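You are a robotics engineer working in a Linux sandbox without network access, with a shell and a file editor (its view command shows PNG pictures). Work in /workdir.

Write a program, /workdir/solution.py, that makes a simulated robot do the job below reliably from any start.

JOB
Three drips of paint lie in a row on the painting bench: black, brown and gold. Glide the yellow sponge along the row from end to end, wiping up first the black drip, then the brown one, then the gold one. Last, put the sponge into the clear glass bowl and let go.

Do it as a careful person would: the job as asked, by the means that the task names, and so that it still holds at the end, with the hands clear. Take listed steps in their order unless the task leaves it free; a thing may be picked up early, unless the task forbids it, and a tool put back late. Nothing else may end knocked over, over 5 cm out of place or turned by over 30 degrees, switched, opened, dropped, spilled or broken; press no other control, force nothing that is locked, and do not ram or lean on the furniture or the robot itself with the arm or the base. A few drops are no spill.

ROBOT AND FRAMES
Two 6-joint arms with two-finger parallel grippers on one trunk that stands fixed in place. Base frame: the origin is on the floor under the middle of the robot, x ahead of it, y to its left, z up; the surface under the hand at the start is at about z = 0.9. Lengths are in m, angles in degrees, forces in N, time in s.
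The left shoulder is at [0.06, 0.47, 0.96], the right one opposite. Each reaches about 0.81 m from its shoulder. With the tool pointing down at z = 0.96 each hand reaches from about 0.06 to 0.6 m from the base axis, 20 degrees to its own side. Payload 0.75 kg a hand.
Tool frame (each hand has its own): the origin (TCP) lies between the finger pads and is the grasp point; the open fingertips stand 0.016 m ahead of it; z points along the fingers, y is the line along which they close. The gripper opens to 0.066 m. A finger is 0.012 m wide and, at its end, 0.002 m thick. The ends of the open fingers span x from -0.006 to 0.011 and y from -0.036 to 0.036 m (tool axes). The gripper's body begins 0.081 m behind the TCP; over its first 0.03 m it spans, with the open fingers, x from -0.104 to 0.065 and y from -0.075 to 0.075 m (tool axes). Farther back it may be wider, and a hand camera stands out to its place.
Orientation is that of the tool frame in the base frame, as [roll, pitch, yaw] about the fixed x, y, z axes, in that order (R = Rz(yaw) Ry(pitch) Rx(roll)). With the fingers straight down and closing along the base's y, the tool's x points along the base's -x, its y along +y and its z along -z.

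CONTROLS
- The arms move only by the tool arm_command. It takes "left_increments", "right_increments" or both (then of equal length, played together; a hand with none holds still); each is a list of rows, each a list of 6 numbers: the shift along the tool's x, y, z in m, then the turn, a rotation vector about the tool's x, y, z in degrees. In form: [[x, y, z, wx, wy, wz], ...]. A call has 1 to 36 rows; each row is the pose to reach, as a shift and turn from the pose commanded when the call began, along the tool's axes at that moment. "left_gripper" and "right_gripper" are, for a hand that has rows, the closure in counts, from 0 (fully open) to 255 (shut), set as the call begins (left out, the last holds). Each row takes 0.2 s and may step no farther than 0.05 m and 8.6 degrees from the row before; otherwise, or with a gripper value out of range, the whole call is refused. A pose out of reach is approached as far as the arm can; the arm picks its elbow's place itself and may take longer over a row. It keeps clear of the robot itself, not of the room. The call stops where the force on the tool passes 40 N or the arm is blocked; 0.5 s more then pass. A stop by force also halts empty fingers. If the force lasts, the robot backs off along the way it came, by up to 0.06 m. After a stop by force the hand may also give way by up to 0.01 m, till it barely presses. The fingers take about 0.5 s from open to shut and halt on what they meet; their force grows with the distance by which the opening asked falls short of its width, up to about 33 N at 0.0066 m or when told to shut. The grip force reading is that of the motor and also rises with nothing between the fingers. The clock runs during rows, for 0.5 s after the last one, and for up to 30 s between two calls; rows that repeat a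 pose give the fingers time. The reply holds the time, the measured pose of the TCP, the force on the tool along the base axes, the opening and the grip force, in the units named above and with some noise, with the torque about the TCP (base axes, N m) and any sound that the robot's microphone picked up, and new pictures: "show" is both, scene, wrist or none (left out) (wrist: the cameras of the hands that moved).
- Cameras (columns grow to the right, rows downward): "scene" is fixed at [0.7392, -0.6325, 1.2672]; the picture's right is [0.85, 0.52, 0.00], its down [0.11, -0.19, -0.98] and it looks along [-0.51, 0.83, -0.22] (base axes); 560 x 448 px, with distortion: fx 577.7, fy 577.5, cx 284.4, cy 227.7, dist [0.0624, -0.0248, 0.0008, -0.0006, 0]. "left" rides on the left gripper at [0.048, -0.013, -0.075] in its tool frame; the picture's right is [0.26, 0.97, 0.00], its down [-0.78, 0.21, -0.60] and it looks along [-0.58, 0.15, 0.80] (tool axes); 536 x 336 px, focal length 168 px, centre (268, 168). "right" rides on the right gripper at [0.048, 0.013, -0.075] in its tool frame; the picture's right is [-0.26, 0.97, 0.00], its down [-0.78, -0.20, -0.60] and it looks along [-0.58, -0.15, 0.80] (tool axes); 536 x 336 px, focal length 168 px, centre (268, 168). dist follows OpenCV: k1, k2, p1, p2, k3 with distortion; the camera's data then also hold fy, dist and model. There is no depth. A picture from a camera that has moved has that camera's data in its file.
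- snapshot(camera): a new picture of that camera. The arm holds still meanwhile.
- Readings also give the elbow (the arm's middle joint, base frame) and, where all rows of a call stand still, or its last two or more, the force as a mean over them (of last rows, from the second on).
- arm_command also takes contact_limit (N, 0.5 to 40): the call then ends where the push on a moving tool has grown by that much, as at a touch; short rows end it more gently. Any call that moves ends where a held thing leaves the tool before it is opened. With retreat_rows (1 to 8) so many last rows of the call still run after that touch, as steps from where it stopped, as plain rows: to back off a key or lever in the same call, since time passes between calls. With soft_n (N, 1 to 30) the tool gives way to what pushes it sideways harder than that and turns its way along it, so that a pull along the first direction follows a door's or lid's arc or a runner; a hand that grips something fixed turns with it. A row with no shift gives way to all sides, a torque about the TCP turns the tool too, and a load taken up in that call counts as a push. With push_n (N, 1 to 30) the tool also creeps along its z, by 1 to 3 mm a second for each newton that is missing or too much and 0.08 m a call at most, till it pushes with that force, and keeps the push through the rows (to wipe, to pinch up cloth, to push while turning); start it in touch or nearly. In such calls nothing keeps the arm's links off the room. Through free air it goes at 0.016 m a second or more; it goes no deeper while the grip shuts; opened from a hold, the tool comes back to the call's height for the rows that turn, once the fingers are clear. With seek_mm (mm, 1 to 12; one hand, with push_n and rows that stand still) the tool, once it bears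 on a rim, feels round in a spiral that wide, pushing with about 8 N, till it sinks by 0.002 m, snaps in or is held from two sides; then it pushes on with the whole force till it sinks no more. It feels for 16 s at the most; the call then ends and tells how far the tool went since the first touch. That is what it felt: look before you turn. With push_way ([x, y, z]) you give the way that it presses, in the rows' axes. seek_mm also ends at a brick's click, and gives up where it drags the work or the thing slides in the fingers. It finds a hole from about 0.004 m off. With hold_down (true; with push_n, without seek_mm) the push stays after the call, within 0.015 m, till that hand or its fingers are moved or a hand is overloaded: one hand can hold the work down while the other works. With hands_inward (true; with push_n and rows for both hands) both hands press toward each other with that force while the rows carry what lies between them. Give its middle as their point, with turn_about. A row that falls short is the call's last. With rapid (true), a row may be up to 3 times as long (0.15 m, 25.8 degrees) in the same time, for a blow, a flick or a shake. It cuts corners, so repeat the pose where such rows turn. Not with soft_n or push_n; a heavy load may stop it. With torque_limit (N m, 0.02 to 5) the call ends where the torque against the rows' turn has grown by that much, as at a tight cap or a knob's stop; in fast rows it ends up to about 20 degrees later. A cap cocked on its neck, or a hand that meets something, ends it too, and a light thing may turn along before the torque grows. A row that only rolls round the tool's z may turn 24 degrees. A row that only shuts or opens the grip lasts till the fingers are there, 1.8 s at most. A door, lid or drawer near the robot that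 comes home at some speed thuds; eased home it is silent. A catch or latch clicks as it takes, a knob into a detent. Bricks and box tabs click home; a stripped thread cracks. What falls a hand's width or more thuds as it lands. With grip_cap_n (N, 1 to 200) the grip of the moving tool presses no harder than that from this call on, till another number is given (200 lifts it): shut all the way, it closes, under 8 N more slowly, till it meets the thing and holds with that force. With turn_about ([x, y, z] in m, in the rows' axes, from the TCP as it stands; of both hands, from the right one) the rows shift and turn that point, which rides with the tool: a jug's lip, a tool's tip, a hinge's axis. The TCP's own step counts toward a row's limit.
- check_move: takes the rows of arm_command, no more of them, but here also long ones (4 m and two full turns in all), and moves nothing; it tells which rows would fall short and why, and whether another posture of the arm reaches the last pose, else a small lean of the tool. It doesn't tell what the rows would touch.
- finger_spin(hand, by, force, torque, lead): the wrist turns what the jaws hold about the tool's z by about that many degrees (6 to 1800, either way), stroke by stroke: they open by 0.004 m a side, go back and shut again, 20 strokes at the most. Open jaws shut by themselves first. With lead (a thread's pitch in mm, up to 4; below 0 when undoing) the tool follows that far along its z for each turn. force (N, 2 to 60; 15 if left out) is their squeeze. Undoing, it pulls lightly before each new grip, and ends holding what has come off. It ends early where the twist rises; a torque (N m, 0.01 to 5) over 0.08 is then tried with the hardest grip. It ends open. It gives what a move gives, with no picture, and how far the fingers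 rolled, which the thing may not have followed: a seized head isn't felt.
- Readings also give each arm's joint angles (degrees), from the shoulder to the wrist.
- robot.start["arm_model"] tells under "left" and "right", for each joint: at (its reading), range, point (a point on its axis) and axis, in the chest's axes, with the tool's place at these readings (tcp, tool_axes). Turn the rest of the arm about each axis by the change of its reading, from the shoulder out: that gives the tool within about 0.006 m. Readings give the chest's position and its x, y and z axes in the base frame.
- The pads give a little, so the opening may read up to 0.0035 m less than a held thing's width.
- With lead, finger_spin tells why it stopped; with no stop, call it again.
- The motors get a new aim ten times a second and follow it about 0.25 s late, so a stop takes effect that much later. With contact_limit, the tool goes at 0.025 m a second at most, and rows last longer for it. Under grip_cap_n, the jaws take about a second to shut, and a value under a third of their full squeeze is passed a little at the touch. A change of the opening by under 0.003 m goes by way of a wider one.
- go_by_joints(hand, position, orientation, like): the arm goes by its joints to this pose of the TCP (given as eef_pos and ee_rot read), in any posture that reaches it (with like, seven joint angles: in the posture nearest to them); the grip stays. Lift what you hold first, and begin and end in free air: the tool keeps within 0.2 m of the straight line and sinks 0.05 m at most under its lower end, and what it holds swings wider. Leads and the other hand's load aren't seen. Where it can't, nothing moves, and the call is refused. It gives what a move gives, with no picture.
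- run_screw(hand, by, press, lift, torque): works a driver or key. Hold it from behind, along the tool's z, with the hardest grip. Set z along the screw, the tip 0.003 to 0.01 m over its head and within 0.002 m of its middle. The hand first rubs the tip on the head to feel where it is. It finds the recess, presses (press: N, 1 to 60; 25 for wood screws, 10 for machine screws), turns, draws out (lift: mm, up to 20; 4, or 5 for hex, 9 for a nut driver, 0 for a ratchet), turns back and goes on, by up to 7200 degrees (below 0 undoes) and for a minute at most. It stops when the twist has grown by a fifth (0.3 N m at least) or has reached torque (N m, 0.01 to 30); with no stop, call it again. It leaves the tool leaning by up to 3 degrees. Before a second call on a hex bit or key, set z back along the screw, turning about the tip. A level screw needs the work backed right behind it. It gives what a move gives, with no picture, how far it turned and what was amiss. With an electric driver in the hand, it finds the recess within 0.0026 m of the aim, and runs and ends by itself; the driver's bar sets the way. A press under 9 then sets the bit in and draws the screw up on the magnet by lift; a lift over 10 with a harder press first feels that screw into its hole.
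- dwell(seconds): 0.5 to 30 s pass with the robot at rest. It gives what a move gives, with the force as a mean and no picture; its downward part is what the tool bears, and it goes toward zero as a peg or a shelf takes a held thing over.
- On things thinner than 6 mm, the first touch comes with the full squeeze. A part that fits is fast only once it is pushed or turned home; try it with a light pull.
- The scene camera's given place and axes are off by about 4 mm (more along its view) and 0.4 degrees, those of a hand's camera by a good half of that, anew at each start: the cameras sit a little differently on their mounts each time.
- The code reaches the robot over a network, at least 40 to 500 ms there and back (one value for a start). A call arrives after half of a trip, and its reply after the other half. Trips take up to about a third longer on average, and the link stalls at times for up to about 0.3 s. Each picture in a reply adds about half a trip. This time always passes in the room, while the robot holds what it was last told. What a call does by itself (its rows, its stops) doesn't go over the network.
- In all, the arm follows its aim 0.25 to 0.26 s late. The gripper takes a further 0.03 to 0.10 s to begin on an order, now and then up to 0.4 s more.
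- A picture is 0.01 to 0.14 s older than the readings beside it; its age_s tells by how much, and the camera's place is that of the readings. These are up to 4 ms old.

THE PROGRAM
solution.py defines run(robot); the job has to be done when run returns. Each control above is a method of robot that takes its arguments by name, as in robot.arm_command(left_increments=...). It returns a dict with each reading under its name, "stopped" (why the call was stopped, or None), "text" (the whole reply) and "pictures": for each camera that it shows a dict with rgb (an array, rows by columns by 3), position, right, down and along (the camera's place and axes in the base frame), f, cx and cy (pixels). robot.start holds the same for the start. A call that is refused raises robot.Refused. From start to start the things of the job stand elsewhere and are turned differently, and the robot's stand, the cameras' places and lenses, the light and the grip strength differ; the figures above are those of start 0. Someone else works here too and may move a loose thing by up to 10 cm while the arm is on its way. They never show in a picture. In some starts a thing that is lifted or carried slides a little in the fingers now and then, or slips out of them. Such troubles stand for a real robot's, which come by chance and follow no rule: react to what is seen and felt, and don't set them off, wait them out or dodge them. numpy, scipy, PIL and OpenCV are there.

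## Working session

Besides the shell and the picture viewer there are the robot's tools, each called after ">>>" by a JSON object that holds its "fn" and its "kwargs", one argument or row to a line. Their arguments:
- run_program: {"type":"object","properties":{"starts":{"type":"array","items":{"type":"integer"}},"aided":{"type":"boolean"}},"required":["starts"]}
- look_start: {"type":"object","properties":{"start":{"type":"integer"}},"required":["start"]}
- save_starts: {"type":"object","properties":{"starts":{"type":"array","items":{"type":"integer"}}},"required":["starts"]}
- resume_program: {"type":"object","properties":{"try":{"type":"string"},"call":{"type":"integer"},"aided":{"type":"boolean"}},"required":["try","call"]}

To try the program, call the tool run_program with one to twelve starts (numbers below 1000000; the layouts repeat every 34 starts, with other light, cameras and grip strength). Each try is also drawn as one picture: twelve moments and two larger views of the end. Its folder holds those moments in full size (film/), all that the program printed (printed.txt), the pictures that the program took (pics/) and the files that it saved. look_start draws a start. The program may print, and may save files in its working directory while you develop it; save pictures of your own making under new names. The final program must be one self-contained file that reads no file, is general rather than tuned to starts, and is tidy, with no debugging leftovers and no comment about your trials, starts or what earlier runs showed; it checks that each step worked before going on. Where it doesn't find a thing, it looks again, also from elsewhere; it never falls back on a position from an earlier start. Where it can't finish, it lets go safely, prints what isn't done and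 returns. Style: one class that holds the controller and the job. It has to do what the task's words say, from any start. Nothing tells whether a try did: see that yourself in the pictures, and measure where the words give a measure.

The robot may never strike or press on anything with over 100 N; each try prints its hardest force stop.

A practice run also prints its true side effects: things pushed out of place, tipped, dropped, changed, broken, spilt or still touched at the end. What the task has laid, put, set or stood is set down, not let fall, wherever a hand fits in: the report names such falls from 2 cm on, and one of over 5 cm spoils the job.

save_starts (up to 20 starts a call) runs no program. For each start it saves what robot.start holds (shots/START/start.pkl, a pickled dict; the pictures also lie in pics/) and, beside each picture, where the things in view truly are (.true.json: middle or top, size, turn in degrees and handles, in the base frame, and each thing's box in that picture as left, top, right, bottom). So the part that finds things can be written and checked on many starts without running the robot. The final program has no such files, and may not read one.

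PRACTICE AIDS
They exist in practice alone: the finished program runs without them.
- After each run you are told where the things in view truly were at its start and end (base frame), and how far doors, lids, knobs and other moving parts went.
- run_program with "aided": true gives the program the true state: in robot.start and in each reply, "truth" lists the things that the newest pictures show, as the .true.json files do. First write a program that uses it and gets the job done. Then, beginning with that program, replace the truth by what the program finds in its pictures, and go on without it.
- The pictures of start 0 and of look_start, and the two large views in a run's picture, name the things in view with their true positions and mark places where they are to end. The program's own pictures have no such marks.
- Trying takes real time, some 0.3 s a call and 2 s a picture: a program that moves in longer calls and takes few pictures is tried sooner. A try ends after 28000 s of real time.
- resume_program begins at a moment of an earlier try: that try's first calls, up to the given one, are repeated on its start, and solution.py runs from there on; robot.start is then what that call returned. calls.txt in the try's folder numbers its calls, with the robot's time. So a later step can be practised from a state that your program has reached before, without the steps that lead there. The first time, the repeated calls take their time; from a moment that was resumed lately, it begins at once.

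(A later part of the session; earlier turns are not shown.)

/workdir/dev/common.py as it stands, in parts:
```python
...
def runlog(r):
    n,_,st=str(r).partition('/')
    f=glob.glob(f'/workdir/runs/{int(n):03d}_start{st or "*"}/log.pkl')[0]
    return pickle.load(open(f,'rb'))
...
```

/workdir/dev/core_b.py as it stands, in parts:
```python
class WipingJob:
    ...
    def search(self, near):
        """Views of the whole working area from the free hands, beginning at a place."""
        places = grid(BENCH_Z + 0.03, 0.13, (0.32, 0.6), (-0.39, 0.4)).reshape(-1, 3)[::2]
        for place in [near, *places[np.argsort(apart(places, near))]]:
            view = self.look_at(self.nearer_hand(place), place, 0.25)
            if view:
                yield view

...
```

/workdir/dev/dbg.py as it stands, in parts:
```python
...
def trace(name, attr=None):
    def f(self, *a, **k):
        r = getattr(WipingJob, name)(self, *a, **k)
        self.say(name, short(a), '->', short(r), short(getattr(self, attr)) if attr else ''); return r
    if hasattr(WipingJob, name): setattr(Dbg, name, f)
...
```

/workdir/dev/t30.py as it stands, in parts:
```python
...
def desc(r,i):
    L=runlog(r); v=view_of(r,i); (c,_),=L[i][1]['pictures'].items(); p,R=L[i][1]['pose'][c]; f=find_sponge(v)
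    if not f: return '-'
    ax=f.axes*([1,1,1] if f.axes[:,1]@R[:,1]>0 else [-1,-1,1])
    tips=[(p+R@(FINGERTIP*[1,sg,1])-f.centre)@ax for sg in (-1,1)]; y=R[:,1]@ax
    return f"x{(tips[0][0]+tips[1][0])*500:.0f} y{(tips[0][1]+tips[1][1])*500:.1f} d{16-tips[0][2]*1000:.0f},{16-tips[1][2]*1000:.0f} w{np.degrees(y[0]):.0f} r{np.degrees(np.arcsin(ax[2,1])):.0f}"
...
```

```bash
cd /workdir/dev && cat core_b.py
```

```text
class WipingJob:
    """The controller of both arms and the job. A step that cannot be done raises RuntimeError."""

    def __init__(self, robot):
        self.robot = robot
        self.readings = robot.start
        pictures = robot.start["pictures"]
        self.models, self.chest_axes = robot.start["arm_model"], np.array(robot.start["chest axes"])
        self.shoulders = {hand: robot.start["chest position"] + self.models[hand]["point"][1] @ self.chest_axes
                          for hand in SIDE}
        self.lags = {hand: 0 * FRICTION_LAG for hand in SIDE}       # how far each joint's aim is ahead of it
        self.openings = dict.fromkeys(SIDE, JAWS_OPEN)              # as last asked for
        self.mounts = {hand: calibrate_mount(pictures[hand], side) for hand, side in SIDE.items()}
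        self.hand_shape = hand_shape()
        self.bench_cells = grid(BENCH_Z, 0.01)
        self.bare = np.zeros(self.bench_cells.shape[:2], bool)      # cells seen to be empty
        self.first_view = self.register("scene", pictures["scene"])
        for hand in SIDE:
            self.register(hand, pictures[hand])
        self.row = None                 # the middles of the black, brown and gold drip
        self.bowl = None                # the middle of the bowl's rim
        self.sponge = None              # how the sponge lies, if that is known
        self.sponge_last = None         # where to look for it first
        self.hold = None                # how it sits in a hand
        self.busy_hands = set(SIDE)     # hands that are not parked

    # ------------------------------------------------------------ moving

    def pose(self, hand):
        return np.array(self.readings[f"{hand}_eef_pos"]), turn("xyz", self.readings[f"{hand}_ee_rot"])

    def call(self, control, **arguments):
        reply = getattr(self.robot, control)(**arguments)
        if "left_eef_pos" in reply:
            self.readings = reply
        return reply

    def heading(self, hand, position, axes):
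        """The tool's heading, counted the short way round from the arm's own bearing."""
        arm = bearing(position - self.shoulders[hand])
        return arm + wrap(bearing(axes[:, 1]) - 90 - arm)

    def path(self, hand, waypoints, pace):
        """Poses one row apart through the waypoints; the wrist never turns past its back."""
        poses = []
        for (start, start_axes), (end, end_axes) in zip([self.pose(hand), *waypoints], waypoints):
            first, last = self.heading(hand, start, start_axes), self.heading(hand, end, end_axes)
            lean = turn("z", -first) @ start_axes
            tip = Rotation.from_matrix(turn("z", -last) @ end_axes @ lean.T).as_rotvec()
            angle = np.linalg.norm(np.degrees(tip) + (last - first) * UP)
            count = 1 + int(max(np.linalg.norm(end - start) / ROW_SHIFT, angle / ROW_TURN) / pace)
            poses += [(start + share * (end - start),
                       turn("z", first + share * (last - first)) @ Rotation.from_rotvec(share * tip).as_matrix() @ lean)
                      for share in np.arange(1, count + 1) / count]
        return poses

    def lead(self, hand, poses):
        """The poses, each put ahead by what friction will hold back in the joints that change direction."""
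        angles, first_lag = np.array(self.readings[f"{hand}_joint angles"]), self.lags[hand]
        led = []
        for (start, start_axes), (end, end_axes) in zip([self.pose(hand), *poses], poses):
            effect = np.kron(np.eye(2), self.chest_axes.T) @ jacobian(self.models[hand], angles)
            step = np.r_[end - start, Rotation.from_matrix(end_axes @ start_axes.T).as_rotvec()]
            change = np.linalg.lstsq(effect, step, rcond=0.003)[0]
            angles = angles + change
            self.lags[hand] = np.clip(self.lags[hand] + 3 * change, -FRICTION_LAG, FRICTION_LAG)
            ahead = effect @ (self.lags[hand] - first_lag)
            led.append((end + ahead[:3], Rotation.from_rotvec(ahead[3:]).as_matrix() @ end_axes))
        return led

    def play(self, hand, poses, **options):
        """Send the poses as rows; give the reason if the arm stopped short, else None.

        The rows are reckoned from the measured pose, so each move also makes up for what
        the one before fell short.
        """
        origin, axes = self.pose(hand)
        for first in range(0, len(poses), 20):
            part = poses[first:first + 20]
            options[f"{hand}_increments"] = [
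                np.r_[(position - origin) @ axes, Rotation.from_matrix(axes.T @ aim).as_rotvec(degrees=True)].tolist()
                for position, aim in part]
            if "push_n" in options:
                options["push_way"] = (-UP @ axes).tolist()
            reply = self.call("arm_command", **options)
            if reply["stopped"] or "out of reach" in reply["text"]:
                self.lags[hand] = 0 * FRICTION_LAG
                return reply["stopped"] or "out of reach"
            origin, axes = part[-1]
        return None

    def move(self, hand, *waypoints, pace=0.7, rest=0, **options):
        """Move through (position, axes) waypoints; tell whether the arm got to the end."""
        poses = [self.ease_wrist(hand, *pose) for pose in self.path(hand, waypoints, pace)]
        for _ in range(4):
            rows = self.path(hand, self.lead(hand, poses), 1)
            stop = self.play(hand, rows + rows[-1:] * rest, **options)
            # Yielding foam is taken for a thing that leaves the tool: while it is felt, the move goes on.
            if not (stop and "left the tool" in stop and self.feels_sponge(hand)):
                return not stop
            self.await_jaws(hand)
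            here, facing = self.pose(hand)
            poses = poses[np.argmin([np.linalg.norm(np.c_[position - here, 0.1 * (axes - facing)])
                                     for position, axes in poses]):]
        return False

    def settle(self, hand, pose, tolerance, pace=0.7):
        """Move to a pose, and correct what the soft joints miss it by; tell whether that went without a stop."""
        for _ in range(3):
            if not self.move(hand, pose, pace=pace):
                return False
            if np.linalg.norm(self.pose(hand)[0] - pose[0]) < tolerance:
                break
        return True

    def await_jaws(self, hand):
        """Wait till the fingers have come to rest; on foam they swing for a while."""
        for _ in range(8):
            before = self.readings[f"{hand}_width"]
            self.call("dwell", seconds=0.5)
            if max(abs(self.readings[f"{hand}_width"] - width) for width in (before, self.openings[hand])) < 0.002:
                return

    def set_jaws(self, hand, opening):
        self.openings[hand] = opening
        self.play(hand, [self.pose(hand)], **{f"{hand}_gripper": round(255 * (1 - opening / JAWS_OPEN))})
        self.await_jaws(hand)

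    def ease_wrist(self, hand, position, axes):
        """The pose, leant outward as far as the wrist's bend demands."""
        outward = Rotation.from_rotvec(unit(np.cross(position - self.shoulders[hand], UP)), degrees=True).as_matrix()
        for _ in range(45):
            if self.posture(hand, position, axes).bend < WRIST_BEND + 2:
                break
            axes = outward @ axes
        return position, axes

    def above(self, hand, pose, z, reach=WRIST_REACH - 0.025):
        """The pose raised to at least z, and drawn toward the shoulder as far as the reach demands."""
        position, axes = np.r_[pose[0][:2], max(z, pose[0][2])], pose[1]
        wrist = position - HAND * axes[:, 2] - self.shoulders[hand]
        excess = np.linalg.norm(wrist[:2]) - np.sqrt(reach ** 2 - wrist[2] ** 2)
        return position - max(excess, 0) * unit(wrist * [1, 1, 0]), axes

    def travel(self, hand, goal, low=False):
        """Go up, across and down to the goal: over everything, or low where the way is free."""
        ends = (self.pose(hand), goal)
        across = [self.above(hand, end, goal[0][2] + 0.01, WRIST_REACH) for end in ends]
        if not (low and all(self.clears_bowl(position, axes) and self.is_bare(position, 0.05)
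                            for position, axes in self.path(hand, across, 0.6))):
            across = [self.above(hand, end, RIM_Z + 0.075) for end in ends]
        risen = across[0][0][2] - ends[0][0][2] < 0.01 or self.settle(hand, across[0], 0.015)
        return risen and self.move(hand, across[1]) and self.move(hand, goal, pace=0.5)

    def park(self, hand):
        """Take an empty hand to its own side, out of the other's way."""
        if hand in self.busy_hands:
            self.travel(hand, (self.shoulders[hand] + [0.22, 0, 0.18], tool_axes(0, 0)))
            self.busy_hands.remove(hand)

    def take_turn(self, hand):
        for other in self.busy_hands - {hand}:
            self.park(other)
        self.busy_hands.add(hand)

    # ------------------------------------------------------------ planning

    def posture(self, hand, position, axes):
        """The arm at this pose of the tool: the wrist's distance and the joints' angles (degrees)."""
        wrist = position - HAND * axes[:, 2] - self.shoulders[hand]
        span, out = np.linalg.norm(wrist), unit(wrist * [1, 1, 0])
        fold = np.clip((UPPER_ARM ** 2 + span ** 2 - FOREARM ** 2) / (2 * UPPER_ARM * span), -1, 1)
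        rise = np.arcsin(wrist[2] / span) + np.arccos(fold)
        forearm = unit(wrist - UPPER_ARM * (np.cos(rise) * out + np.sin(rise) * UP))
        sideways = np.cross(UP, out)
        roll = np.arctan2(sideways @ axes[:, 2], np.cross(sideways, forearm) @ axes[:, 2])
        return Record(span=span, out=wrist @ out, rise=np.degrees(rise), roll=np.degrees(roll),
                      bend=np.degrees(np.arccos(forearm @ axes[:, 2])),
                      twist=np.degrees(np.arccos(sideways @ axes[:, 1])))

    def reaches(self, hand, position, axes):
        """Whether the arm gets there, away from its joints' ends and from a straight wrist."""
        arm = self.posture(hand, position, axes)
        return (0.17 < arm.span < WRIST_REACH and arm.out > 0.1 and arm.rise > 12 and 18 < arm.bend < WRIST_BEND
                and abs(arm.roll) < 80 and arm.twist < 120)

    def clears_bowl(self, position, axes, gap=0.025):
        """Whether the hand, and a sponge in it, stay off the bowl."""
        if self.bowl is None:
            return True
        sponge = sponge_shape(SPONGE_FLAT, SPONGE_FLAT[2]) @ turn("z", 90 - bearing(axes[:, 1]))
        points = position + np.vstack([self.hand_shape @ axes.T, sponge + 0.013 * axes[:, 2]])
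        return not np.any((apart(points, self.bowl) < RIM_RADIUS + gap) & (points[:, 2] < RIM_Z + gap / 2))

    def is_bare(self, place, radius):
        """Whether the bench round a place has been seen to be empty."""
        points = np.r_[place[:2], BENCH_Z] + np.array([circle(radius, 16), circle(radius / 2, 16)])
        cells = np.rint((points - self.bench_cells[0, 0])[..., :2] / 0.01).astype(int)
        cells = np.clip(cells, 0, np.array(self.bare.shape) - 1)
        return self.bare[cells[..., 0], cells[..., 1]].all()

    @staticmethod
    def grip_pose(centre, axes, lean, size=SPONGE_FLAT, depth=GRIP_DEPTH, roll=0, shift=0.0):
        """The tool's pose across the waist of a sponge that lies so.

        It may be rolled about the sponge's length and shifted across it; the depth is the lower fingertip's.
        """
        tool = turn("x", roll) @ tool_axes(0, lean)
        finger = FINGERTIP * [1, -np.sign(roll), 1]
        return centre + axes @ ([0, finger[1] + shift, size[2] / 2 - depth] - tool @ finger), axes @ tool

    def can_hold_at(self, hand, lean, place, heading, gap=0.025, roll=0):
        """Whether this hand, leaning so, can hold the sponge on the bench there."""
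        pose = self.grip_pose(np.r_[place[:2], BENCH_Z + SPONGE_FLAT[2] / 2], turn("z", heading), lean, roll=roll)
        return self.reaches(hand, *pose) and self.clears_bowl(*pose, gap)

    def plan_grip(self, grips, place, yaw, gap=0.025):
        """The first (hand, lean) that can take a sponge lying there, with its heading and way in, or None."""
        for hand, lean in grips:
            out = unit((place - self.shoulders[hand]) * [1, 1, 0])
            for heading in sorted((yaw, yaw + 180), key=lambda angle: abs(wrap(angle - bearing(out)))):
                outward = 1 if wrap(heading - bearing(out)) < 0 else -1
                if all(self.can_hold_at(hand, lean, place + spare * out, heading, gap) for spare in (0, gap)):
                    for way in (outward, -outward):
                        if self.can_hold_at(hand, lean, place, heading, gap, roll=22 * way):
                            return hand, lean, heading, way
        return None

    def plan_stroke(self, hand, lean, run_in, run_out):
        """(place, heading) of the sponge from before the black drip to past the gold one, or None."""
        way = unit(self.row[2] - self.row[0])
        start, end = self.row[0] - run_in * way, self.row[2] + run_out * way
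        outward = apart(end, self.shoulders[hand]) > apart(start, self.shoulders[hand])
        far_heading = bearing((end if outward else start) - self.shoulders[hand])
        for near, far in product((0, -20, 20, -40, 40, -60, 60), (0, -12, 12, -24, 24)):
            headings = far_heading + far + np.linspace(near, 0, 9)[::1 if outward else -1]
            stroke = list(zip(np.linspace(start, end, 9), headings))
            if all(self.can_hold_at(hand, lean, *stop) for stop in stroke[::-1 if outward else 1]):
                return stroke
        return None

    def wiping_grips(self):
        """The (hand, lean) pairs that can glide along the whole row, the best first."""
        grips = []
        for margins in STROKE_MARGINS:
            if grips and margins == STROKE_MARGINS[-1]:
                break
            grips += [(hand, lean) for hand in SIDE for lean in LEANS
                      if (hand, lean) not in grips and self.plan_stroke(hand, lean, *margins)]
        return grips

    def plan_handover(self, grips):
        """A free (place, heading) off the row where the held sponge can be left for one of the grips."""
        hand, lean = self.hold.hand, self.hold.lean
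        here, axes = self.pose(hand)
        places = grid(BENCH_Z, 0.025, (0.25, 0.6), (-0.35, 0.35)).reshape(-1, 3)
        places = [place for place in places[np.argsort(apart(places, here) + 0.7 * places[:, 0])]
                  if apart(np.linspace(self.row[0], self.row[2], 7), place).min() > 0.105]
        headings = bearing(axes[:, 1]) - 90 + np.array([0, -25, 25, -50, 50, -75, 75, -100, 100])
        for room, grip in product((0.08, 0.06, 0.04), grips):
            for place in places:
                if self.is_bare(place, room):
                    for heading in headings:
                        if self.can_hold_at(hand, lean, place, heading) and all(
                                self.plan_grip([grip], place, heading + askew) for askew in (-8, 8)):
< truncated lines 268-369 >
...andling the sponge

    def feels_sponge(self, hand):
        return self.readings[f"{hand}_grip_force"] > 1

    def holding(self):
        """Whether the fingers still feel the sponge. If not, they rise and open, and it counts as lost."""
        if self.hold and not self.feels_sponge(self.hold.hand):
            hand = self.hold.hand
            self.hold = self.sponge = None
            self.sponge_last = np.r_[self.pose(hand)[0][:2], BENCH_Z]
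            self.move(hand, self.above(hand, self.pose(hand), RIM_Z + 0.075))
            self.set_jaws(hand, JAWS_OPEN)
        return self.hold is not None

    def sight_sponge(self, hand):
        """Update the sponge's pose from this hand's camera; give how far it is from where it was thought to be."""
        before = self.sponge
        self.sponge = find_sponge(self.look(hand), before)
        if not self.sponge:
            return np.inf
        self.sponge_last = self.sponge.centre
        if self.sponge.axes[:, 0] @ before.axes[:, 0] < 0:
            self.sponge.axes = self.sponge.axes @ turn("z", 180)
        return apart(self.sponge.centre, before.centre) + 0.06 * apart(self.sponge.axes[:, 0], before.axes[:, 0])

    def steer(self, hand, lean, way, *stages):
        """Take the open fingers through (depth, roll, nudge) stages about the sponge; tell whether they got through."""
        return all(self.move(hand, self.grip_pose(self.sponge.centre, self.sponge.axes, lean, self.sponge.size,
                                                  depth, way * roll, way * nudge)) for depth, roll, nudge in stages)

    def pick(self, hand, lean, heading, way):
        """Bring the open fingers round the sponge, by sight, and pinch it; tell whether it is held.

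        The jaws barely span it. So one finger goes down beside it first and nudges it along,
        which leaves all the room there is to the other finger as the hand rolls upright.
        """
        def aim(depth, roll=0):
            return self.grip_pose(self.sponge.centre, self.sponge.axes, lean, self.sponge.size, depth, way * roll)

        self.take_turn(hand)
        self.sponge.axes = turn("z", heading)
        position, axes = aim(-0.055, 22)
        back = 0.05 * np.tan(np.radians(lean)) * self.sponge.axes[:, 0]
        self.travel(hand, self.above(hand, (position - back, axes), BENCH_Z, WRIST_REACH))
        if not (self.sight_sponge(hand) < 0.04 and self.steer(hand, lean, way, *APPROACH)
                and self.sight_sponge(hand) < 0.012):
            return False
        before = self.sponge
        if not (self.steer(hand, lean, way, *ROLL_IN) and self.sight_sponge(hand) < 0.025
                and np.linalg.norm(aim(0.012)[0] - self.pose(hand)[0]) < 0.012
                and self.move(hand, aim(0.017)) and self.settle(hand, aim(GRIP_DEPTH), 0.003)):
            self.let_go(hand, lean, before)
            return False
        self.set_jaws(hand, SQUEEZE * self.sponge.size[1])
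        position, axes = self.pose(hand)
        level = turn("z", bearing(self.sponge.axes[:, 0]))
        self.hold = Record(hand=hand, lean=lean, z=self.sponge.centre[2], size=self.sponge.size,
                           offset=(position - self.sponge.centre) @ level, axes=level.T @ axes)
        return self.holding()

    def held_pose(self, place, heading, lift=0.0):
        """The tool's pose that puts the held sponge flat on the bench, or `lift` above it."""
        level = turn("z", heading)
        return np.r_[place[:2], self.hold.z + lift] + level @ self.hold.offset, level @ self.hold.axes

    def note_slide(self, view):
        """Bring the held sponge's place in the fingers up to date from that hand's view."""
        position, axes = self.pose(self.hold.hand)
        level = axes @ self.hold.axes.T
        slide = slide_along(view, position - level @ self.hold.offset, level, self.hold.size)
        self.hold.offset = self.hold.offset - [slide, 0, 0]
        return slide

    def touch_down(self, place, heading, force):
        """Carry the sponge there and press it on the bench; tell whether it is still held."""
        hand = self.hold.hand
        hover = self.held_pose(place, heading, 0.025)
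        for _ in range(3):
            if self.holding() and self.travel(hand, hover, low=True):
                break
        for lift in (0.015, 0.005):
            if self.holding():
                self.move(hand, self.held_pose(place, heading, lift))
        for _ in range(5):
            if self.holding():
                before = self.pose(hand)
                self.move(hand, before, rest=5, push_n=force)
                if before[0][2] - self.pose(hand)[0][2] < 0.004:
                    break
        return self.holding()

    def free_fingertips(self, hand):
        """Which of the two open fingertips are seen to be clear of the sponge."""
        view = self.look(hand)
        seen, (position, axes) = find_sponge(view, self.sponge), self.pose(hand)
        if not seen:
            self.settle(hand, self.above(hand, (position + 0.015 * UP, axes), BENCH_Z, WRIST_REACH), 0.005)
            return np.full(2, not rides_along(view, self.look(hand)))
        tips = (position + FINGERTIP * [[1, -1, 1], [1, 1, 1]] @ axes.T - seen.centre) @ seen.axes
        return (abs(tips) - np.array(seen.size) / 2 > [0.008, 0.005, 0.001]).any(1)

    def strip(self, hand, lean, side):
        """Free the fingertip on this side from the sponge by rolling over the other one, which holds it down."""
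        position, axes = self.pose(hand)
        caught, inward = position + axes @ (FINGERTIP * [1, side, 1]), np.array([0, 0.018, 0])
        self.move(hand, (position + side * axes @ inward / 2, axes))
        self.set_jaws(hand, JAWS_OPEN - 2 * inward[1])
        top = self.sponge.centre[2] + self.sponge.size[2] / 2
        for roll, height in ((0, 0.001), (14, -0.003), (26, -0.003), (26, 0.015), (0, 0.03)):
            axes = self.sponge.axes @ turn("x", side * roll) @ tool_axes(0, lean)
            position = caught - axes @ ((FINGERTIP - inward) * [1, side, 1])
            position[2] = top + height - axes[2] @ ((FINGERTIP - inward) * [1, -side, 1])
            self.settle(hand, (position, axes), 0.003, pace=0.4)
        self.set_jaws(hand, JAWS_OPEN)

    def let_go(self, hand, lean, sponge):
        """Open and take the fingers off a sponge that lies about so, by the reverse of their way in.

        Its edge may catch on a fingertip. Then it is set back, and the hand rolls out the other way.
        """
        self.set_jaws(hand, JAWS_OPEN)
        rolled = {way: self.grip_pose(sponge.centre, sponge.axes, lean, roll=17 * way) for way in (1, -1)}
        ways = [way for way in rolled if self.reaches(hand, *rolled[way])] or list(rolled)
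        ways = [way for way in ways if self.clears_bowl(*rolled[way], 0.005)] or ways
        for way in islice(cycle(ways), 8):
            self.sponge = sponge
            if not (self.sight_sponge(hand) < 0.04 and self.sponge.axes[2, 2] > 0.98):
                self.sponge = sponge
            self.steer(hand, lean, way, *ROLL_OUT)
            if self.free_fingertips(hand).any():
                self.steer(hand, lean, way, *SLIP_OFF)
                free = self.free_fingertips(hand)
                if free.sum() == 1:
                    self.strip(hand, lean, 1 if free[0] else -1)
                    free = self.free_fingertips(hand)
                if free.all():
                    return
            self.steer(hand, lean, way, *ROLL_BACK)
        raise RuntimeError("the sponge clings to the fingers")

    def release(self):
        """Take the pressure off the held sponge and let go of it."""
        hold, self.hold = self.hold, None
        position, axes = self.pose(hold.hand)
        level = turn("z", bearing((axes @ hold.axes.T)[:, 0]))
        centre = self.sponge_last = position - level @ hold.offset
        for rise in (0.004, 0.008):
            self.move(hold.hand, (position + rise * UP, axes))
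        self.let_go(hold.hand, hold.lean, Record(centre=centre, axes=level, size=hold.size))

    def hand_over(self, grips):
        """Set the held sponge down where one of these grips can take it."""
        if self.touch_down(*self.plan_handover(grips), force=3):
            self.release()

    def fetch(self, grips):
        """Get the sponge into one of these (hand, lean) grips, moving it within reach first if need be."""
        for _ in range(8):
            if not self.sponge:
                self.locate_sponge()
            place, yaw = self.sponge.centre, bearing(self.sponge.axes[:, 0])
            any_grip = [(hand, lean) for lean in LEANS for hand in SIDE]
            choices = ((grips, 0.025), (grips, 0.005), (any_grip, 0.025), (any_grip, -0.01))
            grip = next(filter(None, (self.plan_grip(choice, place, yaw, gap) for choice, gap in choices)), None)
            if not grip:
                raise RuntimeError("neither hand can get at the sponge")
            if self.pick(*grip):
                if grip[:2] in grips:
                    return
                self.hand_over(grips)
        raise RuntimeError("the sponge could not be gripped")

    # ------------------------------------------------------------ the job

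    def glide(self):
        """One stroke over the whole row, pressing all the way; tell whether it got to the end."""
        hand = self.hold.hand
        self.watch_scene()
        strokes = (self.plan_stroke(hand, self.hold.lean, *margins) for margins in STROKE_MARGINS[1:])
        stroke = next(filter(None, strokes), None)
        if not stroke or not self.touch_down(*stroke[0], force=WIPE_N):
            return False
        for stops in (stroke[1:2], stroke[2:], stroke[-1:]):
            lift = self.pose(hand)[0][2] - self.held_pose(*stops[0])[0][2]
            self.move(hand, *(self.held_pose(*stop, lift) for stop in stops), pace=0.33, push_n=WIPE_N)
            if not self.holding():
                return False
        return apart(self.pose(hand)[0], self.held_pose(*stroke[-1])[0]) < 0.02

    def wipe_row(self):
        for _ in range(5):
            grips = self.wiping_grips()
            if not grips:
                raise RuntimeError("neither hand reaches along the whole row")
            self.fetch(grips)
            whole = self.glide()
            if self.hold:
                hand = self.hold.hand
                self.hand_over(self.bowl_grips() if whole else self.wiping_grips())
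                self.park(hand)
            if whole and self.row_is_clean():
                return
        raise RuntimeError("the row did not come clean")

    def bowl_grips(self):
        return [(self.nearer_hand(self.bowl), lean) for lean in (0, 10, 20)]

    def sight_rim(self, hand):
        """A view from a hand near the bowl, and the rim's middle as it shows there (or None)."""
        view = self.look(hand)
        for reach, support in ((0.018, 0.12), (0.14, 0.25)):
            for rim in find_rims(view, *(self.bowl[:2, None] + [-reach, reach])):
                if rim.support > support and rim.clarity > 0.7:
                    return view, rim.centre
        return view, None

    def lower_into_bowl(self):
        """Carry the sponge over the bowl and lower it, by sight, onto the bowl's wall; tell whether it got there."""
        hand, size = self.hold.hand, self.hold.size
        self.watch_scene()
        heading = bearing(self.bowl - self.shoulders[hand])

        def aim(height, aside=0.0):
            """The pose with the sponge's underside so high over the rim."""
            place = self.bowl - aside * SIDE[hand] * turn("z", heading)[:, 1]
            return self.held_pose(place, heading, place[2] + height + size[2] / 2 - self.hold.z)

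        def sees_rim():
            if not self.holding():
                return False
            view, rim = self.sight_rim(hand)
            self.note_slide(view)
            if rim is not None:
                self.bowl = rim
            return rim is not None

        def centre_at(height):
            for _ in range(4):
                if not (self.move(hand, aim(height)) and sees_rim()):
                    return False
                if apart(self.pose(hand)[0], aim(height)[0]) < 0.003:
                    return True
            return False

        # From right above, the sponge hides most of the rim, so the first look is from beside it.
        for aside in (0.07, -0.07, 0.1):
            if (self.holding() and self.travel(hand, aim(0.045, aside)) and sees_rim() and self.move(hand, aim(0.035))
                    and centre_at(0.015) and self.move(hand, aim(0.003)) and centre_at(-0.012)):
                return all(self.move(hand, aim(-depth)) for depth in (0.03, 0.045, SEAT_DEPTH)) and self.holding()
        return False

    def sponge_in_bowl(self, hand):
        """Whether this hand, from above, sees the sponge within the rim."""
        view, rim = self.sight_rim(hand)
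        if rim is None:
            return False
        green, yellow, dark = colour_masks(view["rgb"])
        inside = project(view, rim + np.array([circle(radius, 24) for radius in (0.01, 0.02, 0.03, 0.04)]))
        return sample(green | yellow, inside).sum() > 0.25 * sample(~dark, inside).sum()

    def put_in_bowl(self):
        for _ in range(5):
            if not self.hold:
                self.fetch(self.bowl_grips())
            hand = self.hold.hand
            if self.lower_into_bowl():
                self.release()
            if self.holding():
                self.hand_over(self.bowl_grips())
            elif self.sponge_in_bowl(hand):
                self.park(hand)
                return
            self.park(hand)
            self.locate_bowl()
            self.locate_sponge()
        raise RuntimeError("the sponge did not go into the bowl")

    def survey(self):
        self.locate_row()
        self.bowl = find_bowl(self.first_view)
        if self.bowl is None:
            self.locate_bowl()
        self.sponge = find_sponge(self.first_view)
        self.sponge_last = self.sponge.centre if self.sponge else 2 * self.row[0] - self.row[2]

    def give_up(self):
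        """Set a held sponge down and take the hands away."""
        if self.hold:
            position, axes = self.pose(self.hold.hand)
            if self.touch_down(position, bearing(axes[:, 1]) - 90, force=3):
                self.release()
        for hand in SIDE:
            self.park(hand)

    def run(self):
        undone = ["wiping up the drips", "putting the sponge into the bowl"]
        try:
            self.survey()
            for step in (self.wipe_row, self.put_in_bowl):
                step()
                undone.pop(0)
        except (RuntimeError, self.robot.Refused) as trouble:
            print(f"Not done: {' and '.join(undone)} ({trouble}).")
            self.give_up()


def run(robot):
    WipingJob(robot).run()
```

```bash
cd /workdir/dev && sed -n 262,372p core_b.py; echo -------; cat dbg.py; echo ------; cat e10.py
```

```text
        for room, grip in product((0.08, 0.06, 0.04), grips):
            for place in places:
                if self.is_bare(place, room):
                    for heading in headings:
                        if self.can_hold_at(hand, lean, place, heading) and all(
                                self.plan_grip([grip], place, heading + askew) for askew in (-8, 8)):
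                            return place, heading
        raise RuntimeError("there is no free place to hand the sponge over")

    # ------------------------------------------------------------ looking

    def look(self, camera):
        """A new view from the scene camera or a hand's."""
        picture = self.call("snapshot", camera=camera)["pictures"][camera]
        return self.register(camera, picture)

    def register(self, camera, picture):
        """Make a view of a picture, and note where it shows the bench to be empty."""
        view = picture
        if camera in SIDE:
            view = dict(carried(self.mounts[camera], *self.pose(camera)), rgb=picture["rgb"])
        if view["position"][2] > BENCH_Z + 0.2:
            self.bare |= bare_bench(*tint(view, self.bench_cells))
        return view

    def look_at(self, hand, target, distance):
        """A view from an empty hand with the target in front of the fingers, or None if out of reach."""
        for lean, heading in product((20, 30, 40, 10, 0, 50), (-15, -40, 10, -65)):
            axes = tool_axes(heading * SIDE[hand], lean)
            position = target - axes @ [0.035 - 0.13 * distance, 0, distance]
            if position[2] > RIM_Z + 0.06 and self.reaches(hand, position, axes):
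                self.take_turn(hand)
                self.travel(hand, (position, axes))
                return self.look(hand)
        return None

    def nearer_hand(self, place):
        return min(SIDE, key=lambda hand: apart(place, self.shoulders[hand]))

    def search(self, near):
        """Views of the whole working area from the free hands, beginning at a place."""
        places = grid(BENCH_Z + 0.03, 0.13, (0.32, 0.6), (-0.39, 0.4)).reshape(-1, 3)[::2]
        for place in [near, *places[np.argsort(apart(places, near))]]:
            view = self.look_at(self.nearer_hand(place), place, 0.25)
            if view:
                yield view

    def locate_row(self):
        seen = find_drips(self.first_view)
        self.row = find_row(seen)
        if self.row is not None:
            return
        guess = np.mean([drip.centre for drip in seen], 0) if seen else np.array([0.45, 0, BENCH_Z])
        rows = (find_row(find_drips(view)) for view in self.search(guess))
        rough = next((row for row in rows if row is not None), None)
        if rough is None:
            raise RuntimeError("the row of drips is nowhere to be seen")
        seen += find_drips(self.look("scene"))
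        # The hands' places are less certain than the scene camera's: any drip that it shows pins the row down.
        pins = {k: drip.centre - place for drip in seen for k, place in enumerate(rough)
                if apart(drip.centre, place) < 0.04}
        if len(pins) > 1:
            slope, shift = np.polyfit(list(pins), list(pins.values()), 1)
            self.row = rough + shift + np.outer(range(3), slope)
            return
        views = [self.look_at(hand, rough[1], 0.2) for hand in SIDE]
        rows = [find_row(find_drips(view)) for view in views if view]
        self.row = np.mean([row for row in rows if row is not None] or [rough], 0)
        for k, shift in pins.items():
            self.row = self.row + rough[k] + shift - self.row[k]

    def locate_bowl(self):
        """Find the bowl in the scene camera's view, else with the free hands."""
        found = find_bowl(self.look("scene"))
        if found is None:
            near = self.bowl if self.bowl is not None else 2 * self.row[2] - self.row[0] + [-0.07, 0, 0.04]
            found = next((bowl for bowl in map(find_bowl, self.search(near)) if bowl is not None), None)
        if found is None:
            raise RuntimeError("the glass bowl is nowhere to be seen")
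        self.bowl = found

    def watch_scene(self):
        """A new scene view; the bowl's place is brought up to date from it."""
        view = self.look("scene")
        found = find_bowl(view)
        if found is not None:
            self.bowl = found
        return view

    def locate_sponge(self):
        """Find the sponge anew: in the scene camera's view, else with the hands."""
        self.sponge = find_sponge(self.watch_scene())
        if not self.sponge:
            self.sponge = next(filter(None, map(find_sponge, self.search(self.sponge_last))), None)
        if not self.sponge:
            raise RuntimeError("the sponge is nowhere to be seen")

    def row_is_clean(self):
        """Whether bare bench shows where each drip was."""
        patches = self.row[:, None] + np.vstack([circle(radius, 16) for radius in (0.005, 0.012, 0.02)])
        clean = bare_bench(*tint(self.watch_scene(), patches)).mean(1) > 0.9
        for hand in sorted(SIDE, key=lambda hand: hand not in self.busy_hands):
            view = None if clean.all() else self.look_at(hand, self.row[~clean].mean(0), 0.22)
            if view:
                clean |= bare_bench(*tint(view, patches)).mean(1) > 0.9
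        return clean.all()

    # ------------------------------------------------------------ handling the sponge

    def feels_sponge(self, hand):
        return self.readings[f"{hand}_grip_force"] > 1
-------


import pickle, time
np.set_printoptions(precision=3, suppress=True, linewidth=200)
class Dbg(WipingJob):
    def __init__(self, robot):
        self.log = [('start', robot.start)]; self.lines = []
        super().__init__(robot)
    def say(self, *a):
        self.lines.append(f"[{len(self.log)-1} {self.readings['time_s']}] " + ' '.join(map(str, a)))
    def truth(self, name):
        for x in self.log[-1][1].get('truth', []):
            if name in x['name']: return x['centre']
        return ''
    def call(self, control, **k):
        o = super().call(control, **k); self.log.append((control, o)); o['args'] = k
        if control == 'arm_command':
            h = 'left' if 'left_increments' in k else 'right'
            self.say('  .', h[0], len(k[h + '_increments']), 'P' if 'push_n' in k else '', o[h + '_eef_pos'], o[h + '_ee_rot'], 'F', o[h + '_contact_force'], o[h + '_width'], o[h + '_grip_force'], self.truth('sponge'))
            b = self.truth('glass')
            if b and b != getattr(self, 'tb', None): self.tb = b; self.say('TRUE BOWL', b)
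            extra = [l for l in o['text'].split('\n') if not l.startswith(('left_', 'right_', 'chest', 'time_s', 'left joints', 'right joints', 'stops so far'))]
            if extra or o['stopped']: self.say('!!', o['stopped'] or extra)
        elif control == 'snapshot':
            o['pose'] = {h: self.pose(h) for h in SIDE}; o['mounts'] = self.mounts
        return o
    def move(self, hand, *w, **k):
        r = super().move(hand, *w, **k)
        if not k.get('push_n'):
            e = self.pose(hand)[0] - w[-1][0]; self.log[-1][1]['miss'] = e
            if np.linalg.norm(e) > 0.008: self.say('miss', (e * 1000).round())
        return r
def short(x):
    if isinstance(x, Record):
        return '{' + ' '.join(f'{k}={short(Rotation.from_matrix(v).as_euler("xyz", degrees=True).round(1) if k == "axes" else v)}' for k, v in vars(x).items() if k != 'size' or v != SPONGE_FLAT) + '}'
    if isinstance(x, dict): return 'view'
    if isinstance(x, (list, tuple)): return '(' + ','.join(short(v) for v in x[:4]) + ('..)' if len(x) > 4 else ')')
    if isinstance(x, float): return f'{x:.3f}'
    return str(x).replace('\n', '')
def trace(name, attr=None):
    def f(self, *a, **k):
        r = getattr(WipingJob, name)(self, *a, **k)
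        self.say(name, short(a), '->', short(r), short(getattr(self, attr)) if attr else ''); return r
    if hasattr(WipingJob, name): setattr(Dbg, name, f)
for n in 'wiping_grips plan_handover sight_sponge pick glide row_is_clean look_at let_go touch_down sight_rim sponge_in_bowl free_fingertips strip note_slide lower_into_bowl'.split(): trace(n)
trace('locate_row', 'row'); trace('locate_bowl', 'bowl'); trace('survey', 'bowl'); trace('watch_scene', 'bowl'); trace('locate_sponge', 'sponge')
class Replay:
    def __init__(self, robot, folder, n):
        self.real = robot; self.Refused = robot.Refused
        self.old = pickle.load(open(f'/workdir/runs/{folder}/log.pkl', 'rb'))[:n + 1]; self.start = self.old.pop(0)[1]
    def __getattr__(self, name):
        def f(**k):
            if not self.old: return getattr(self.real, name)(**k)
            n, o = self.old.pop(0); assert n == name, (n, name); return o
        return f
def run(robot):
    j = Dbg(Replay(robot, *REPLAY) if 'REPLAY' in globals() else robot)
    try: (EXP(j) if 'EXP' in globals() else j.run())
    finally:
        open('trace.txt', 'w').write('\n'.join(j.lines) + '\n'); pickle.dump(j.log, open('log.pkl', 'wb'))
------

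def EXP(j):
    j.survey(); out=[]
    real=j.free_fingertips; rs=j.strip
    def g(h):
        r=real(h); out.append(''.join('-+'[int(x)] for x in r)+f"{(j.truth('sponge') or [0,0,0])[2]*1000-916:.0f}"); return r
    def s(*a): out.append('STRIP'); rs(*a)
    j.free_fingertips=g; j.strip=s; place=j.sponge.centre.copy(); h='left'
    try:
      for lean in (0,20,45,0,20,45,0,20,45,0):
        j.fetch([('left',l) for l in sorted(LEANS,key=lambda l:abs(l-lean))]); out.append(f'| {j.hold.lean}:')
        p,R=j.pose(h); j.move(h,(p+0.02*UP,R)); j.settle(h,(p-0.001*UP,R),0.003)
        if j.holding(): j.release()
        else: out.append('LOST')
    except RuntimeError as e: out.append(str(e))
    print(*out); j.travel(h,(np.array([0.2,0.47,1.1]),tool_axes(0,-10)))
```

```bash
cd /workdir/dev && cat common.py ed.py tr sh.py t24.py t30.py; ls /workdir /workdir/dev
```

```text
import pickle, json, glob, numpy as np, cv2
def load(s):
    d=pickle.load(open(f'/workdir/shots/{s}/start.pkl','rb'))
    th={}
    for f in glob.glob(f'/workdir/shots/{s}/pics/*.true.json'):
        for t in json.load(open(f))['things']: th[t['name']]=t
    return d,th
def sheet(ims,cols,path,scale=1):
    h=max(i.shape[0] for i in ims); w=max(i.shape[1] for i in ims)
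    rows=(len(ims)+cols-1)//cols
    S=np.zeros((rows*h,cols*w,3),np.uint8)
    for k,i in enumerate(ims):
        if i.ndim==2: i=np.dstack([i]*3)
        S[k//cols*h:k//cols*h+i.shape[0],k%cols*w:k%cols*w+i.shape[1]]=i
    if scale!=1: S=cv2.resize(S,None,fx=scale,fy=scale,interpolation=cv2.INTER_AREA if scale<1 else cv2.INTER_CUBIC)
    cv2.imwrite(path,S[...,::-1])
def label(i,t):
    i=np.ascontiguousarray(i).copy(); cv2.putText(i,str(t),(5,22),0,0.7,(255,0,255),2); return i
def project(p,P):
    P=np.asarray(P,float); d=P-p['position']
    z=d@p['along']; x=d@p['right']/z; y=d@p['down']/z
    if 'dist' in p:
        k1,k2,p1,p2,k3=p['dist']; r2=x*x+y*y; g=1+k1*r2+k2*r2*r2+k3*r2**3
        x,y=x*g+2*p1*x*y+p2*(r2+2*x*x), y*g+p1*(r2+2*y*y)+2*p2*x*y
        z=np.where(r2>1.2,-1,z)
    u=p['f']*x+p['cx']; v=p.get('fy',p['f'])*y+p['cy']
    u=np.where(z>0,u,-1e4); v=np.where(z>0,v,-1e4)
    return np.stack([u,v],-1)
def top(p,z=0.9,x0=0.15,x1=0.75,y0=-0.55,y1=0.55,res=0.002):
    xs=np.arange(x1,x0,-res); ys=np.arange(y1,y0,-res)
    X,Y=np.meshgrid(xs,ys,indexing='ij')
    uv=project(p,np.stack([X,Y,np.full_like(X,z)],-1)).astype(np.float32)-0.5
    return cv2.remap(p['rgb'],uv[...,0],uv[...,1],cv2.INTER_LINEAR),X,Y
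import functools
@functools.cache
def runlog(r):
    n,_,st=str(r).partition('/')
    f=glob.glob(f'/workdir/runs/{int(n):03d}_start{st or "*"}/log.pkl')[0]
    return pickle.load(open(f,'rb'))
def pics(r,skip=1):
    return [(i,c,p,o) for i,(n,o) in enumerate(runlog(r)) if i>=skip for c,p in o.get('pictures',{}).items()]
import re
def sub(path, old, new):
    s=open(path).read(); assert s.count(old)==1,(s.count(old),old); open(path,'w').write(s.replace(old,new))
def func(path, name, new):
    """replace a whole def (method or function)"""
    s=open(path).read()
    m=re.search(r'^( *)def %s\(.*?(?=^\1(?:def |@|# ---)|^(?:def |class |# ---)|\Z)'%name, s, re.S|re.M); assert m,name
    tail=m.group(0)[len(m.group(0).rstrip('\n')):]
    open(path,'w').write(s[:m.start()]+(new.strip('\n')+tail if new.strip() else '')+s[m.end():])
#!/bin/bash
# tr RUN START FROM TO [nomoves]
f=$(printf "/workdir/runs/%03d_start%s/trace.txt" $1 $2)
grep -v 'stops so far' $f | awk -F'[][ ]' -v a=${3:-0} -v b=${4:-9999} '$2>=a && $2<=b' | { if [ -n "$5" ]; then grep -v '   \. ' | grep -v 'sight_sponge.*{' | grep -v watch_scene; else cat; fi; } | sed 's/, /,/g; s/  */ /g; s/\[ /[/g; s/centre=//; s/axes=//; s/error=//; s/sight_sponge ([^)]*) ->/SS/; s/^\[\([0-9]*\) [0-9.]*\]/\1/' | cut -c1-150
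# sh.py cols scale 17/9:16,17 17/20:20
import sys
from common import *
ims=[]
for a in sys.argv[3:]:
    r,ids=a.split(':')
    for i in ids.split(','):
        for c,p in runlog(r)[int(i)][1]['pictures'].items(): ims.append(label(p['rgb'][-336:],f'{r}:{i}{c[0]}'))
sheet(ims,int(sys.argv[1]),'/workdir/out/a.png',float(sys.argv[2]))
import sys,re,time
from common import runlog
exec(open('core_a.py').read())
np.set_printoptions(precision=3,suppress=True,linewidth=200)
def view_of(r,i):
    o=runlog(r)[i][1]; (c,p),=o['pictures'].items()
    return dict(carried(o['mounts'][c],*o['pose'][c]),rgb=p['rgb']) if c in SIDE else p
if __name__=='__main__':
  for s in sys.argv[2:]:
    r=f'{sys.argv[1]}/{s}'; bowl=None
    for l in open(f'/workdir/runs/{int(sys.argv[1]):03d}_start{s}/trace.txt'):
        m=re.search(r'(watch_scene|locate_bowl|sight_rim).*\[([-\d. ]+)\]',l)
        if 'sight_rim' in l:
            i=int(l[1:].split()[0]); v=view_of(r,i); t=time.time()
            R=find_rims(v,*(bowl[:2,None]+[-.018,.018])); ok=[q for q in R if q.support>.12 and q.clarity>.7]; q=(ok or R)[0]
            print(s,i,'OLD' if m else '---','NEW' if ok else '---',((q.centre-bowl)*1000).round(),'%.2f %.2f'%(q.support,q.clarity),end=' | ')
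        if m: bowl=np.array(m.group(2).split(),float)
    print()
from t24 import *
from common import sheet,label
def desc(r,i):
    L=runlog(r); v=view_of(r,i); (c,_),=L[i][1]['pictures'].items(); p,R=L[i][1]['pose'][c]; f=find_sponge(v)
    if not f: return '-'
    ax=f.axes*([1,1,1] if f.axes[:,1]@R[:,1]>0 else [-1,-1,1])
    tips=[(p+R@(FINGERTIP*[1,sg,1])-f.centre)@ax for sg in (-1,1)]; y=R[:,1]@ax
    return f"x{(tips[0][0]+tips[1][0])*500:.0f} y{(tips[0][1]+tips[1][1])*500:.1f} d{16-tips[0][2]*1000:.0f},{16-tips[1][2]*1000:.0f} w{np.degrees(y[0]):.0f} r{np.degrees(np.arcsin(ax[2,1])):.0f}"
if __name__=='__main__':
  ims=[]
  for s in (1,2,3,26):
    r=f'23/{s}'; L=runlog(r); T=open(f'/workdir/runs/023_start{s}/trace.txt').read().split('\n')
    ev=[(int(l[1:].split()[0]),l) for l in T if 'fingertip_gaps' in l or 'sight_sponge' in l]
    for k in range(1,len(ev)-1):
        if 'gaps' in ev[k][1] and 'sight' in ev[k-1][1] and 'gaps' in ev[k+1][1]:
            z=[t['centre'][2] for t in L[ev[k+1][0]][1]['truth'] if t['name']=='sponge'][0]; bad=z>0.925
            if bad or s==1: print(s,ev[k][0],'BAD' if bad else 'ok ',' > '.join(desc(r,ev[q][0]) for q in ((k-1,k,k+1) if bad else (k-1,k))))
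            if bad: ims+=[label(view_of(r,ev[q][0])['rgb'][40:240,140:360],ev[q][0]) for q in (k-1,k+1)]
  sheet(ims[:10],5,'/workdir/out/a.png',1.45)
/workdir:
dev
out
pics
runs
shots
solution.py
start0

/workdir/dev:
base.py
bowl.npy
common.py
core_a.py
core_a.v1
core_a.v2
core_b.py
core_b.v1
core_b.v2
dbg.py
e1.py
e10.py
e11.py
e2.py
e3.py
e4.py
e5.py
e6.py
e7.py
e8.py
e9.py
ed.py
moves.pkl
sh.py
show.py
t1.py
t10.py
t11.py
t12.py
t13.py
t14.py
t15.py
t16.py
t17.py
t18.py
t19.py
t2.py
t20.py
t21.py
t22.py
t23.py
t24.py
t25.py
t26.py
t27.py
t28.py
t29.py
t3.py
t30.py
t4.py
t5.py
t6.py
t7.py
t8.py
t9.py
tr
vis.py
```

```bash
cd /workdir/dev && ls /workdir/runs | tail -30 | tr '\n' ' '; cat > t31.py <<'EOF'
from t30 import *
import glob
from multiprocessing import Pool
def one(f):
    m=re.search(r'(\d+)_start(\d+)',f); r=f'{int(m.group(1))}/{m.group(2)}'
    L=runlog(r); T=open(f).read().split('\n'); out=[]
    ev=[(int(l[1:].split()[0]),l) for l in T if 'sight_sponge' in l or '] pick' in l]
    for k,(i,l) in enumerate(ev):
        if '] pick' in l:
            h=l.split('(')[1].split(',')[0]; lean=l.split('(')[1].split(',')[1]; way=l.split(')')[0].split(',')[-1]
            out.append(f"{r}:{ev[k-1][0]} {h[0]}{lean} w{way} {desc(r,ev[k-1][0])} F{L[i][1][h+'_grip_force']} {'' if 'True' in l else 'FALSE'}")
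    return out
if __name__=='__main__':
    fs=sum([sorted(glob.glob(f'/workdir/runs/{int(n):03d}_*/trace.txt')) for n in sys.argv[1:]],[])
    with Pool(8) as p:
        for o in p.map(one,fs): print('\n'.join(o))
EOF
nproc; python3 t31.py 24
```

```text
019_start29 019_start6 019_start9 020_start1 020_start2 020_start26 020_start29 020_start3 020_start5 020_start6 020_start7 020_start8 020_start9 021_start1 021_start2 021_start9 022_start1 022_start2 022_start26 022_start3 023_start1 023_start2 023_start26 023_start3 024_start1 024_start2 024_start26 024_start3 024_start35 024_start37 2multiprocessing.pool.RemoteTraceback: 
"""
Traceback (most recent call last):
  File "/workdir/dev/t31.py", line 11, in one
    out.append(f"{r}:{ev[k-1][0]} {h[0]}{lean} w{way} {desc(r,ev[k-1][0])} F{L[i][1][h+'_grip_force']} {'' if 'True' in l else 'FALSE'}")
                                                                             ~~~~~~~^^^^^^^^^^^^^^^^^
KeyError: 'left_grip_force'
"""

The above exception was the direct cause of the following exception:

Traceback (most recent call last):
  File "/workdir/dev/t31.py", line 16, in <module>
    for o in p.map(one,fs): print('\n'.join(o))
             ~~~~~^^^^^^^^
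KeyError: 'left_grip_force'
```

```bash
cd /workdir/dev && sed -i "s/L\[i\]\[1\]\[h+'_grip_force'\]/L[i][1].get(h+'_grip_force')/" t31.py && python3 t31.py 22 24 | paste - - | column -t -s $'\t'
```

```text
bash: column: command not found
```

```bash
cd /workdir/dev && python3 t31.py 22 24 > /tmp/o.txt; grep '^24' /tmp/o.txt | paste - - ; grep '^22/2:' /tmp/o.txt
```

```text
24/1:19 l0 w-1 x-0 y-0.7 d17,17 w-1 r3 F4.2 	24/1:54 l20 w-1 x3 y-0.7 d15,16 w-2 r1 F4.2 
24/1:89 l45 w-1 x3 y-0.4 d11,11 w-3 r-2 F5.9 	24/1:124 l0 w-1 x-3 y-0.5 d15,15 w1 r3 F5.1 
24/1:169 l20 w-1 x3 y-0.7 d16,16 w-2 r1 F4.1 	24/1:204 l45 w-1 x4 y-0.1 d11,12 w-3 r-2 F5.7 
24/1:250 l0 w-1 x-2 y-0.4 d15,16 w0 r3 F5.5 	24/1:292 l20 w-1 x2 y-0.6 d15,16 w-2 r1 F5.3 
24/1:327 l45 w-1 x4 y-0.6 d11,12 w-3 r-2 F5.9 	24/1:365 l0 w-1 x-1 y-0.4 d15,16 w-0 r2 F4.1 
24/2:15 l0 w-1 x4 y-1.0 d9,9 w-4 r-2 F4.6 	24/2:50 l20 w-1 x3 y-1.1 d7,6 w-2 r-3 F5.0 
24/2:87 l45 w-1 x-3 y-0.8 d9,8 w5 r-2 F5.0 	24/2:122 l0 w-1 x4 y-0.8 d9,8 w-4 r-2 F3.6 
24/2:157 l20 w-1 x3 y-1.0 d7,7 w-1 r-3 F4.2 	24/2:196 l45 w-1 x-3 y-0.6 d9,8 w6 r-2 F6.0 
24/2:236 l0 w-1 x4 y-0.9 d8,7 w-4 r-3 F3.3 	24/2:271 l20 w-1 x2 y-0.9 d7,7 w-0 r-3 F4.2 
24/2:310 l45 w-1 x-4 y-0.7 d10,8 w5 r-2 F5.5 	24/2:352 l0 w-1 x4 y-0.7 d9,8 w-4 r-3 F3.7 
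24/26:15 l0 w1 x0 y1.0 d9,6 w2 r-1 F5.2 	24/26:49 l20 w1 x2 y1.4 d5,3 w1 r1 F4.3 
24/26:84 l40 w1 x0 y1.3 d5,1 w-2 r-0 F5.0 	24/26:128 l0 w1 x0 y2.6 d6,6 w1 r2 F4.2 
24/26:153 l20 w1 - FNone FALSE	24/3:15 l0 w1 x3 y1.1 d8,9 w1 r1 F4.7 
24/3:50 l20 w1 x0 y0.2 d9,9 w-2 r3 F4.8 	24/3:85 l45 w1 x-2 y0.8 d8,9 w-4 r4 F5.5 
24/3:121 l0 w1 x2 y1.0 d10,10 w3 r1 F6.0 	24/3:160 l20 w1 x-1 y0.6 d8,8 w-3 r3 F5.3 
24/3:196 l45 w1 x-2 y1.3 d9,10 w-3 r4 F5.8 	24/3:232 l0 w1 x2 y1.3 d10,11 w2 r2 F5.4 
24/3:278 l20 w1 x0 y0.3 d10,10 w-2 r3 F4.4 	24/3:331 l45 w1 x-3 y1.0 d8,8 w-4 r4 F5.2 
24/3:366 l0 w1 x2 y1.1 d11,10 w3 r-1 F4.5 	24/35:15 l0 w-1 x-0 y-0.9 d16,16 w-1 r2 F3.9 
24/35:50 l20 w-1 x2 y-0.9 d16,16 w-2 r1 F5.1 	24/35:85 l45 w-1 x3 y-1.0 d12,12 w-2 r-2 F5.6 
24/35:120 l0 w-1 x-1 y-0.7 d15,15 w-0 r2 F4.6 	24/35:157 l20 w-1 x1 y-0.8 d15,16 w-1 r1 F4.5 
24/35:192 l45 w-1 x3 y-1.0 d12,12 w-2 r-2 F6.2 	24/35:228 l0 w-1 x-3 y-0.8 d15,15 w0 r2 F4.3 
24/35:263 l20 w-1 x3 y-0.9 d15,16 w-2 r0 F4.3 	24/35:298 l45 w-1 x4 y-1.1 d11,11 w-1 r-2 F6.3 
24/35:345 l0 w-1 x-4 y-0.7 d15,16 w1 r2 F5.1 	24/37:22 l0 w1 x1 y1.0 d10,10 w2 r1 F4.3 
24/37:57 l20 w1 x1 y0.4 d10,10 w-2 r2 F4.3 	24/37:92 l45 w1 x-2 y1.1 d10,11 w-3 r4 F5.8 
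24/37:127 l0 w1 x1 y1.3 d10,10 w1 r1 F4.5 	24/37:162 l20 w1 x-2 y0.9 d10,10 w-2 r2 F4.3 
24/37:197 l45 w1 x-3 y1.1 d9,10 w-4 r4 F5.8 	24/37:241 l0 w1 x2 y1.1 d8,9 w0 r2 F4.8 
24/37:286 l20 w-1 x-3 y-0.6 d11,11 w3 r-0 F4.8 	24/37:322 l45 w1 x-3 y1.1 d9,10 w-5 r4 F5.7 
24/37:358 l0 w-1 x0 y-0.8 d8,9 w-1 r-1 F5.0 	
22/2:15 l0 w-1 x5 y-0.8 d9,8 w-4 r-2 F4.6 
22/2:49 l20 w1 x3 y0.8 d11,13 w1 r1 F4.6 
22/2:99 l35 w-1 x-1 y5.0 d14,17 w-3 r5 F3.6 
```

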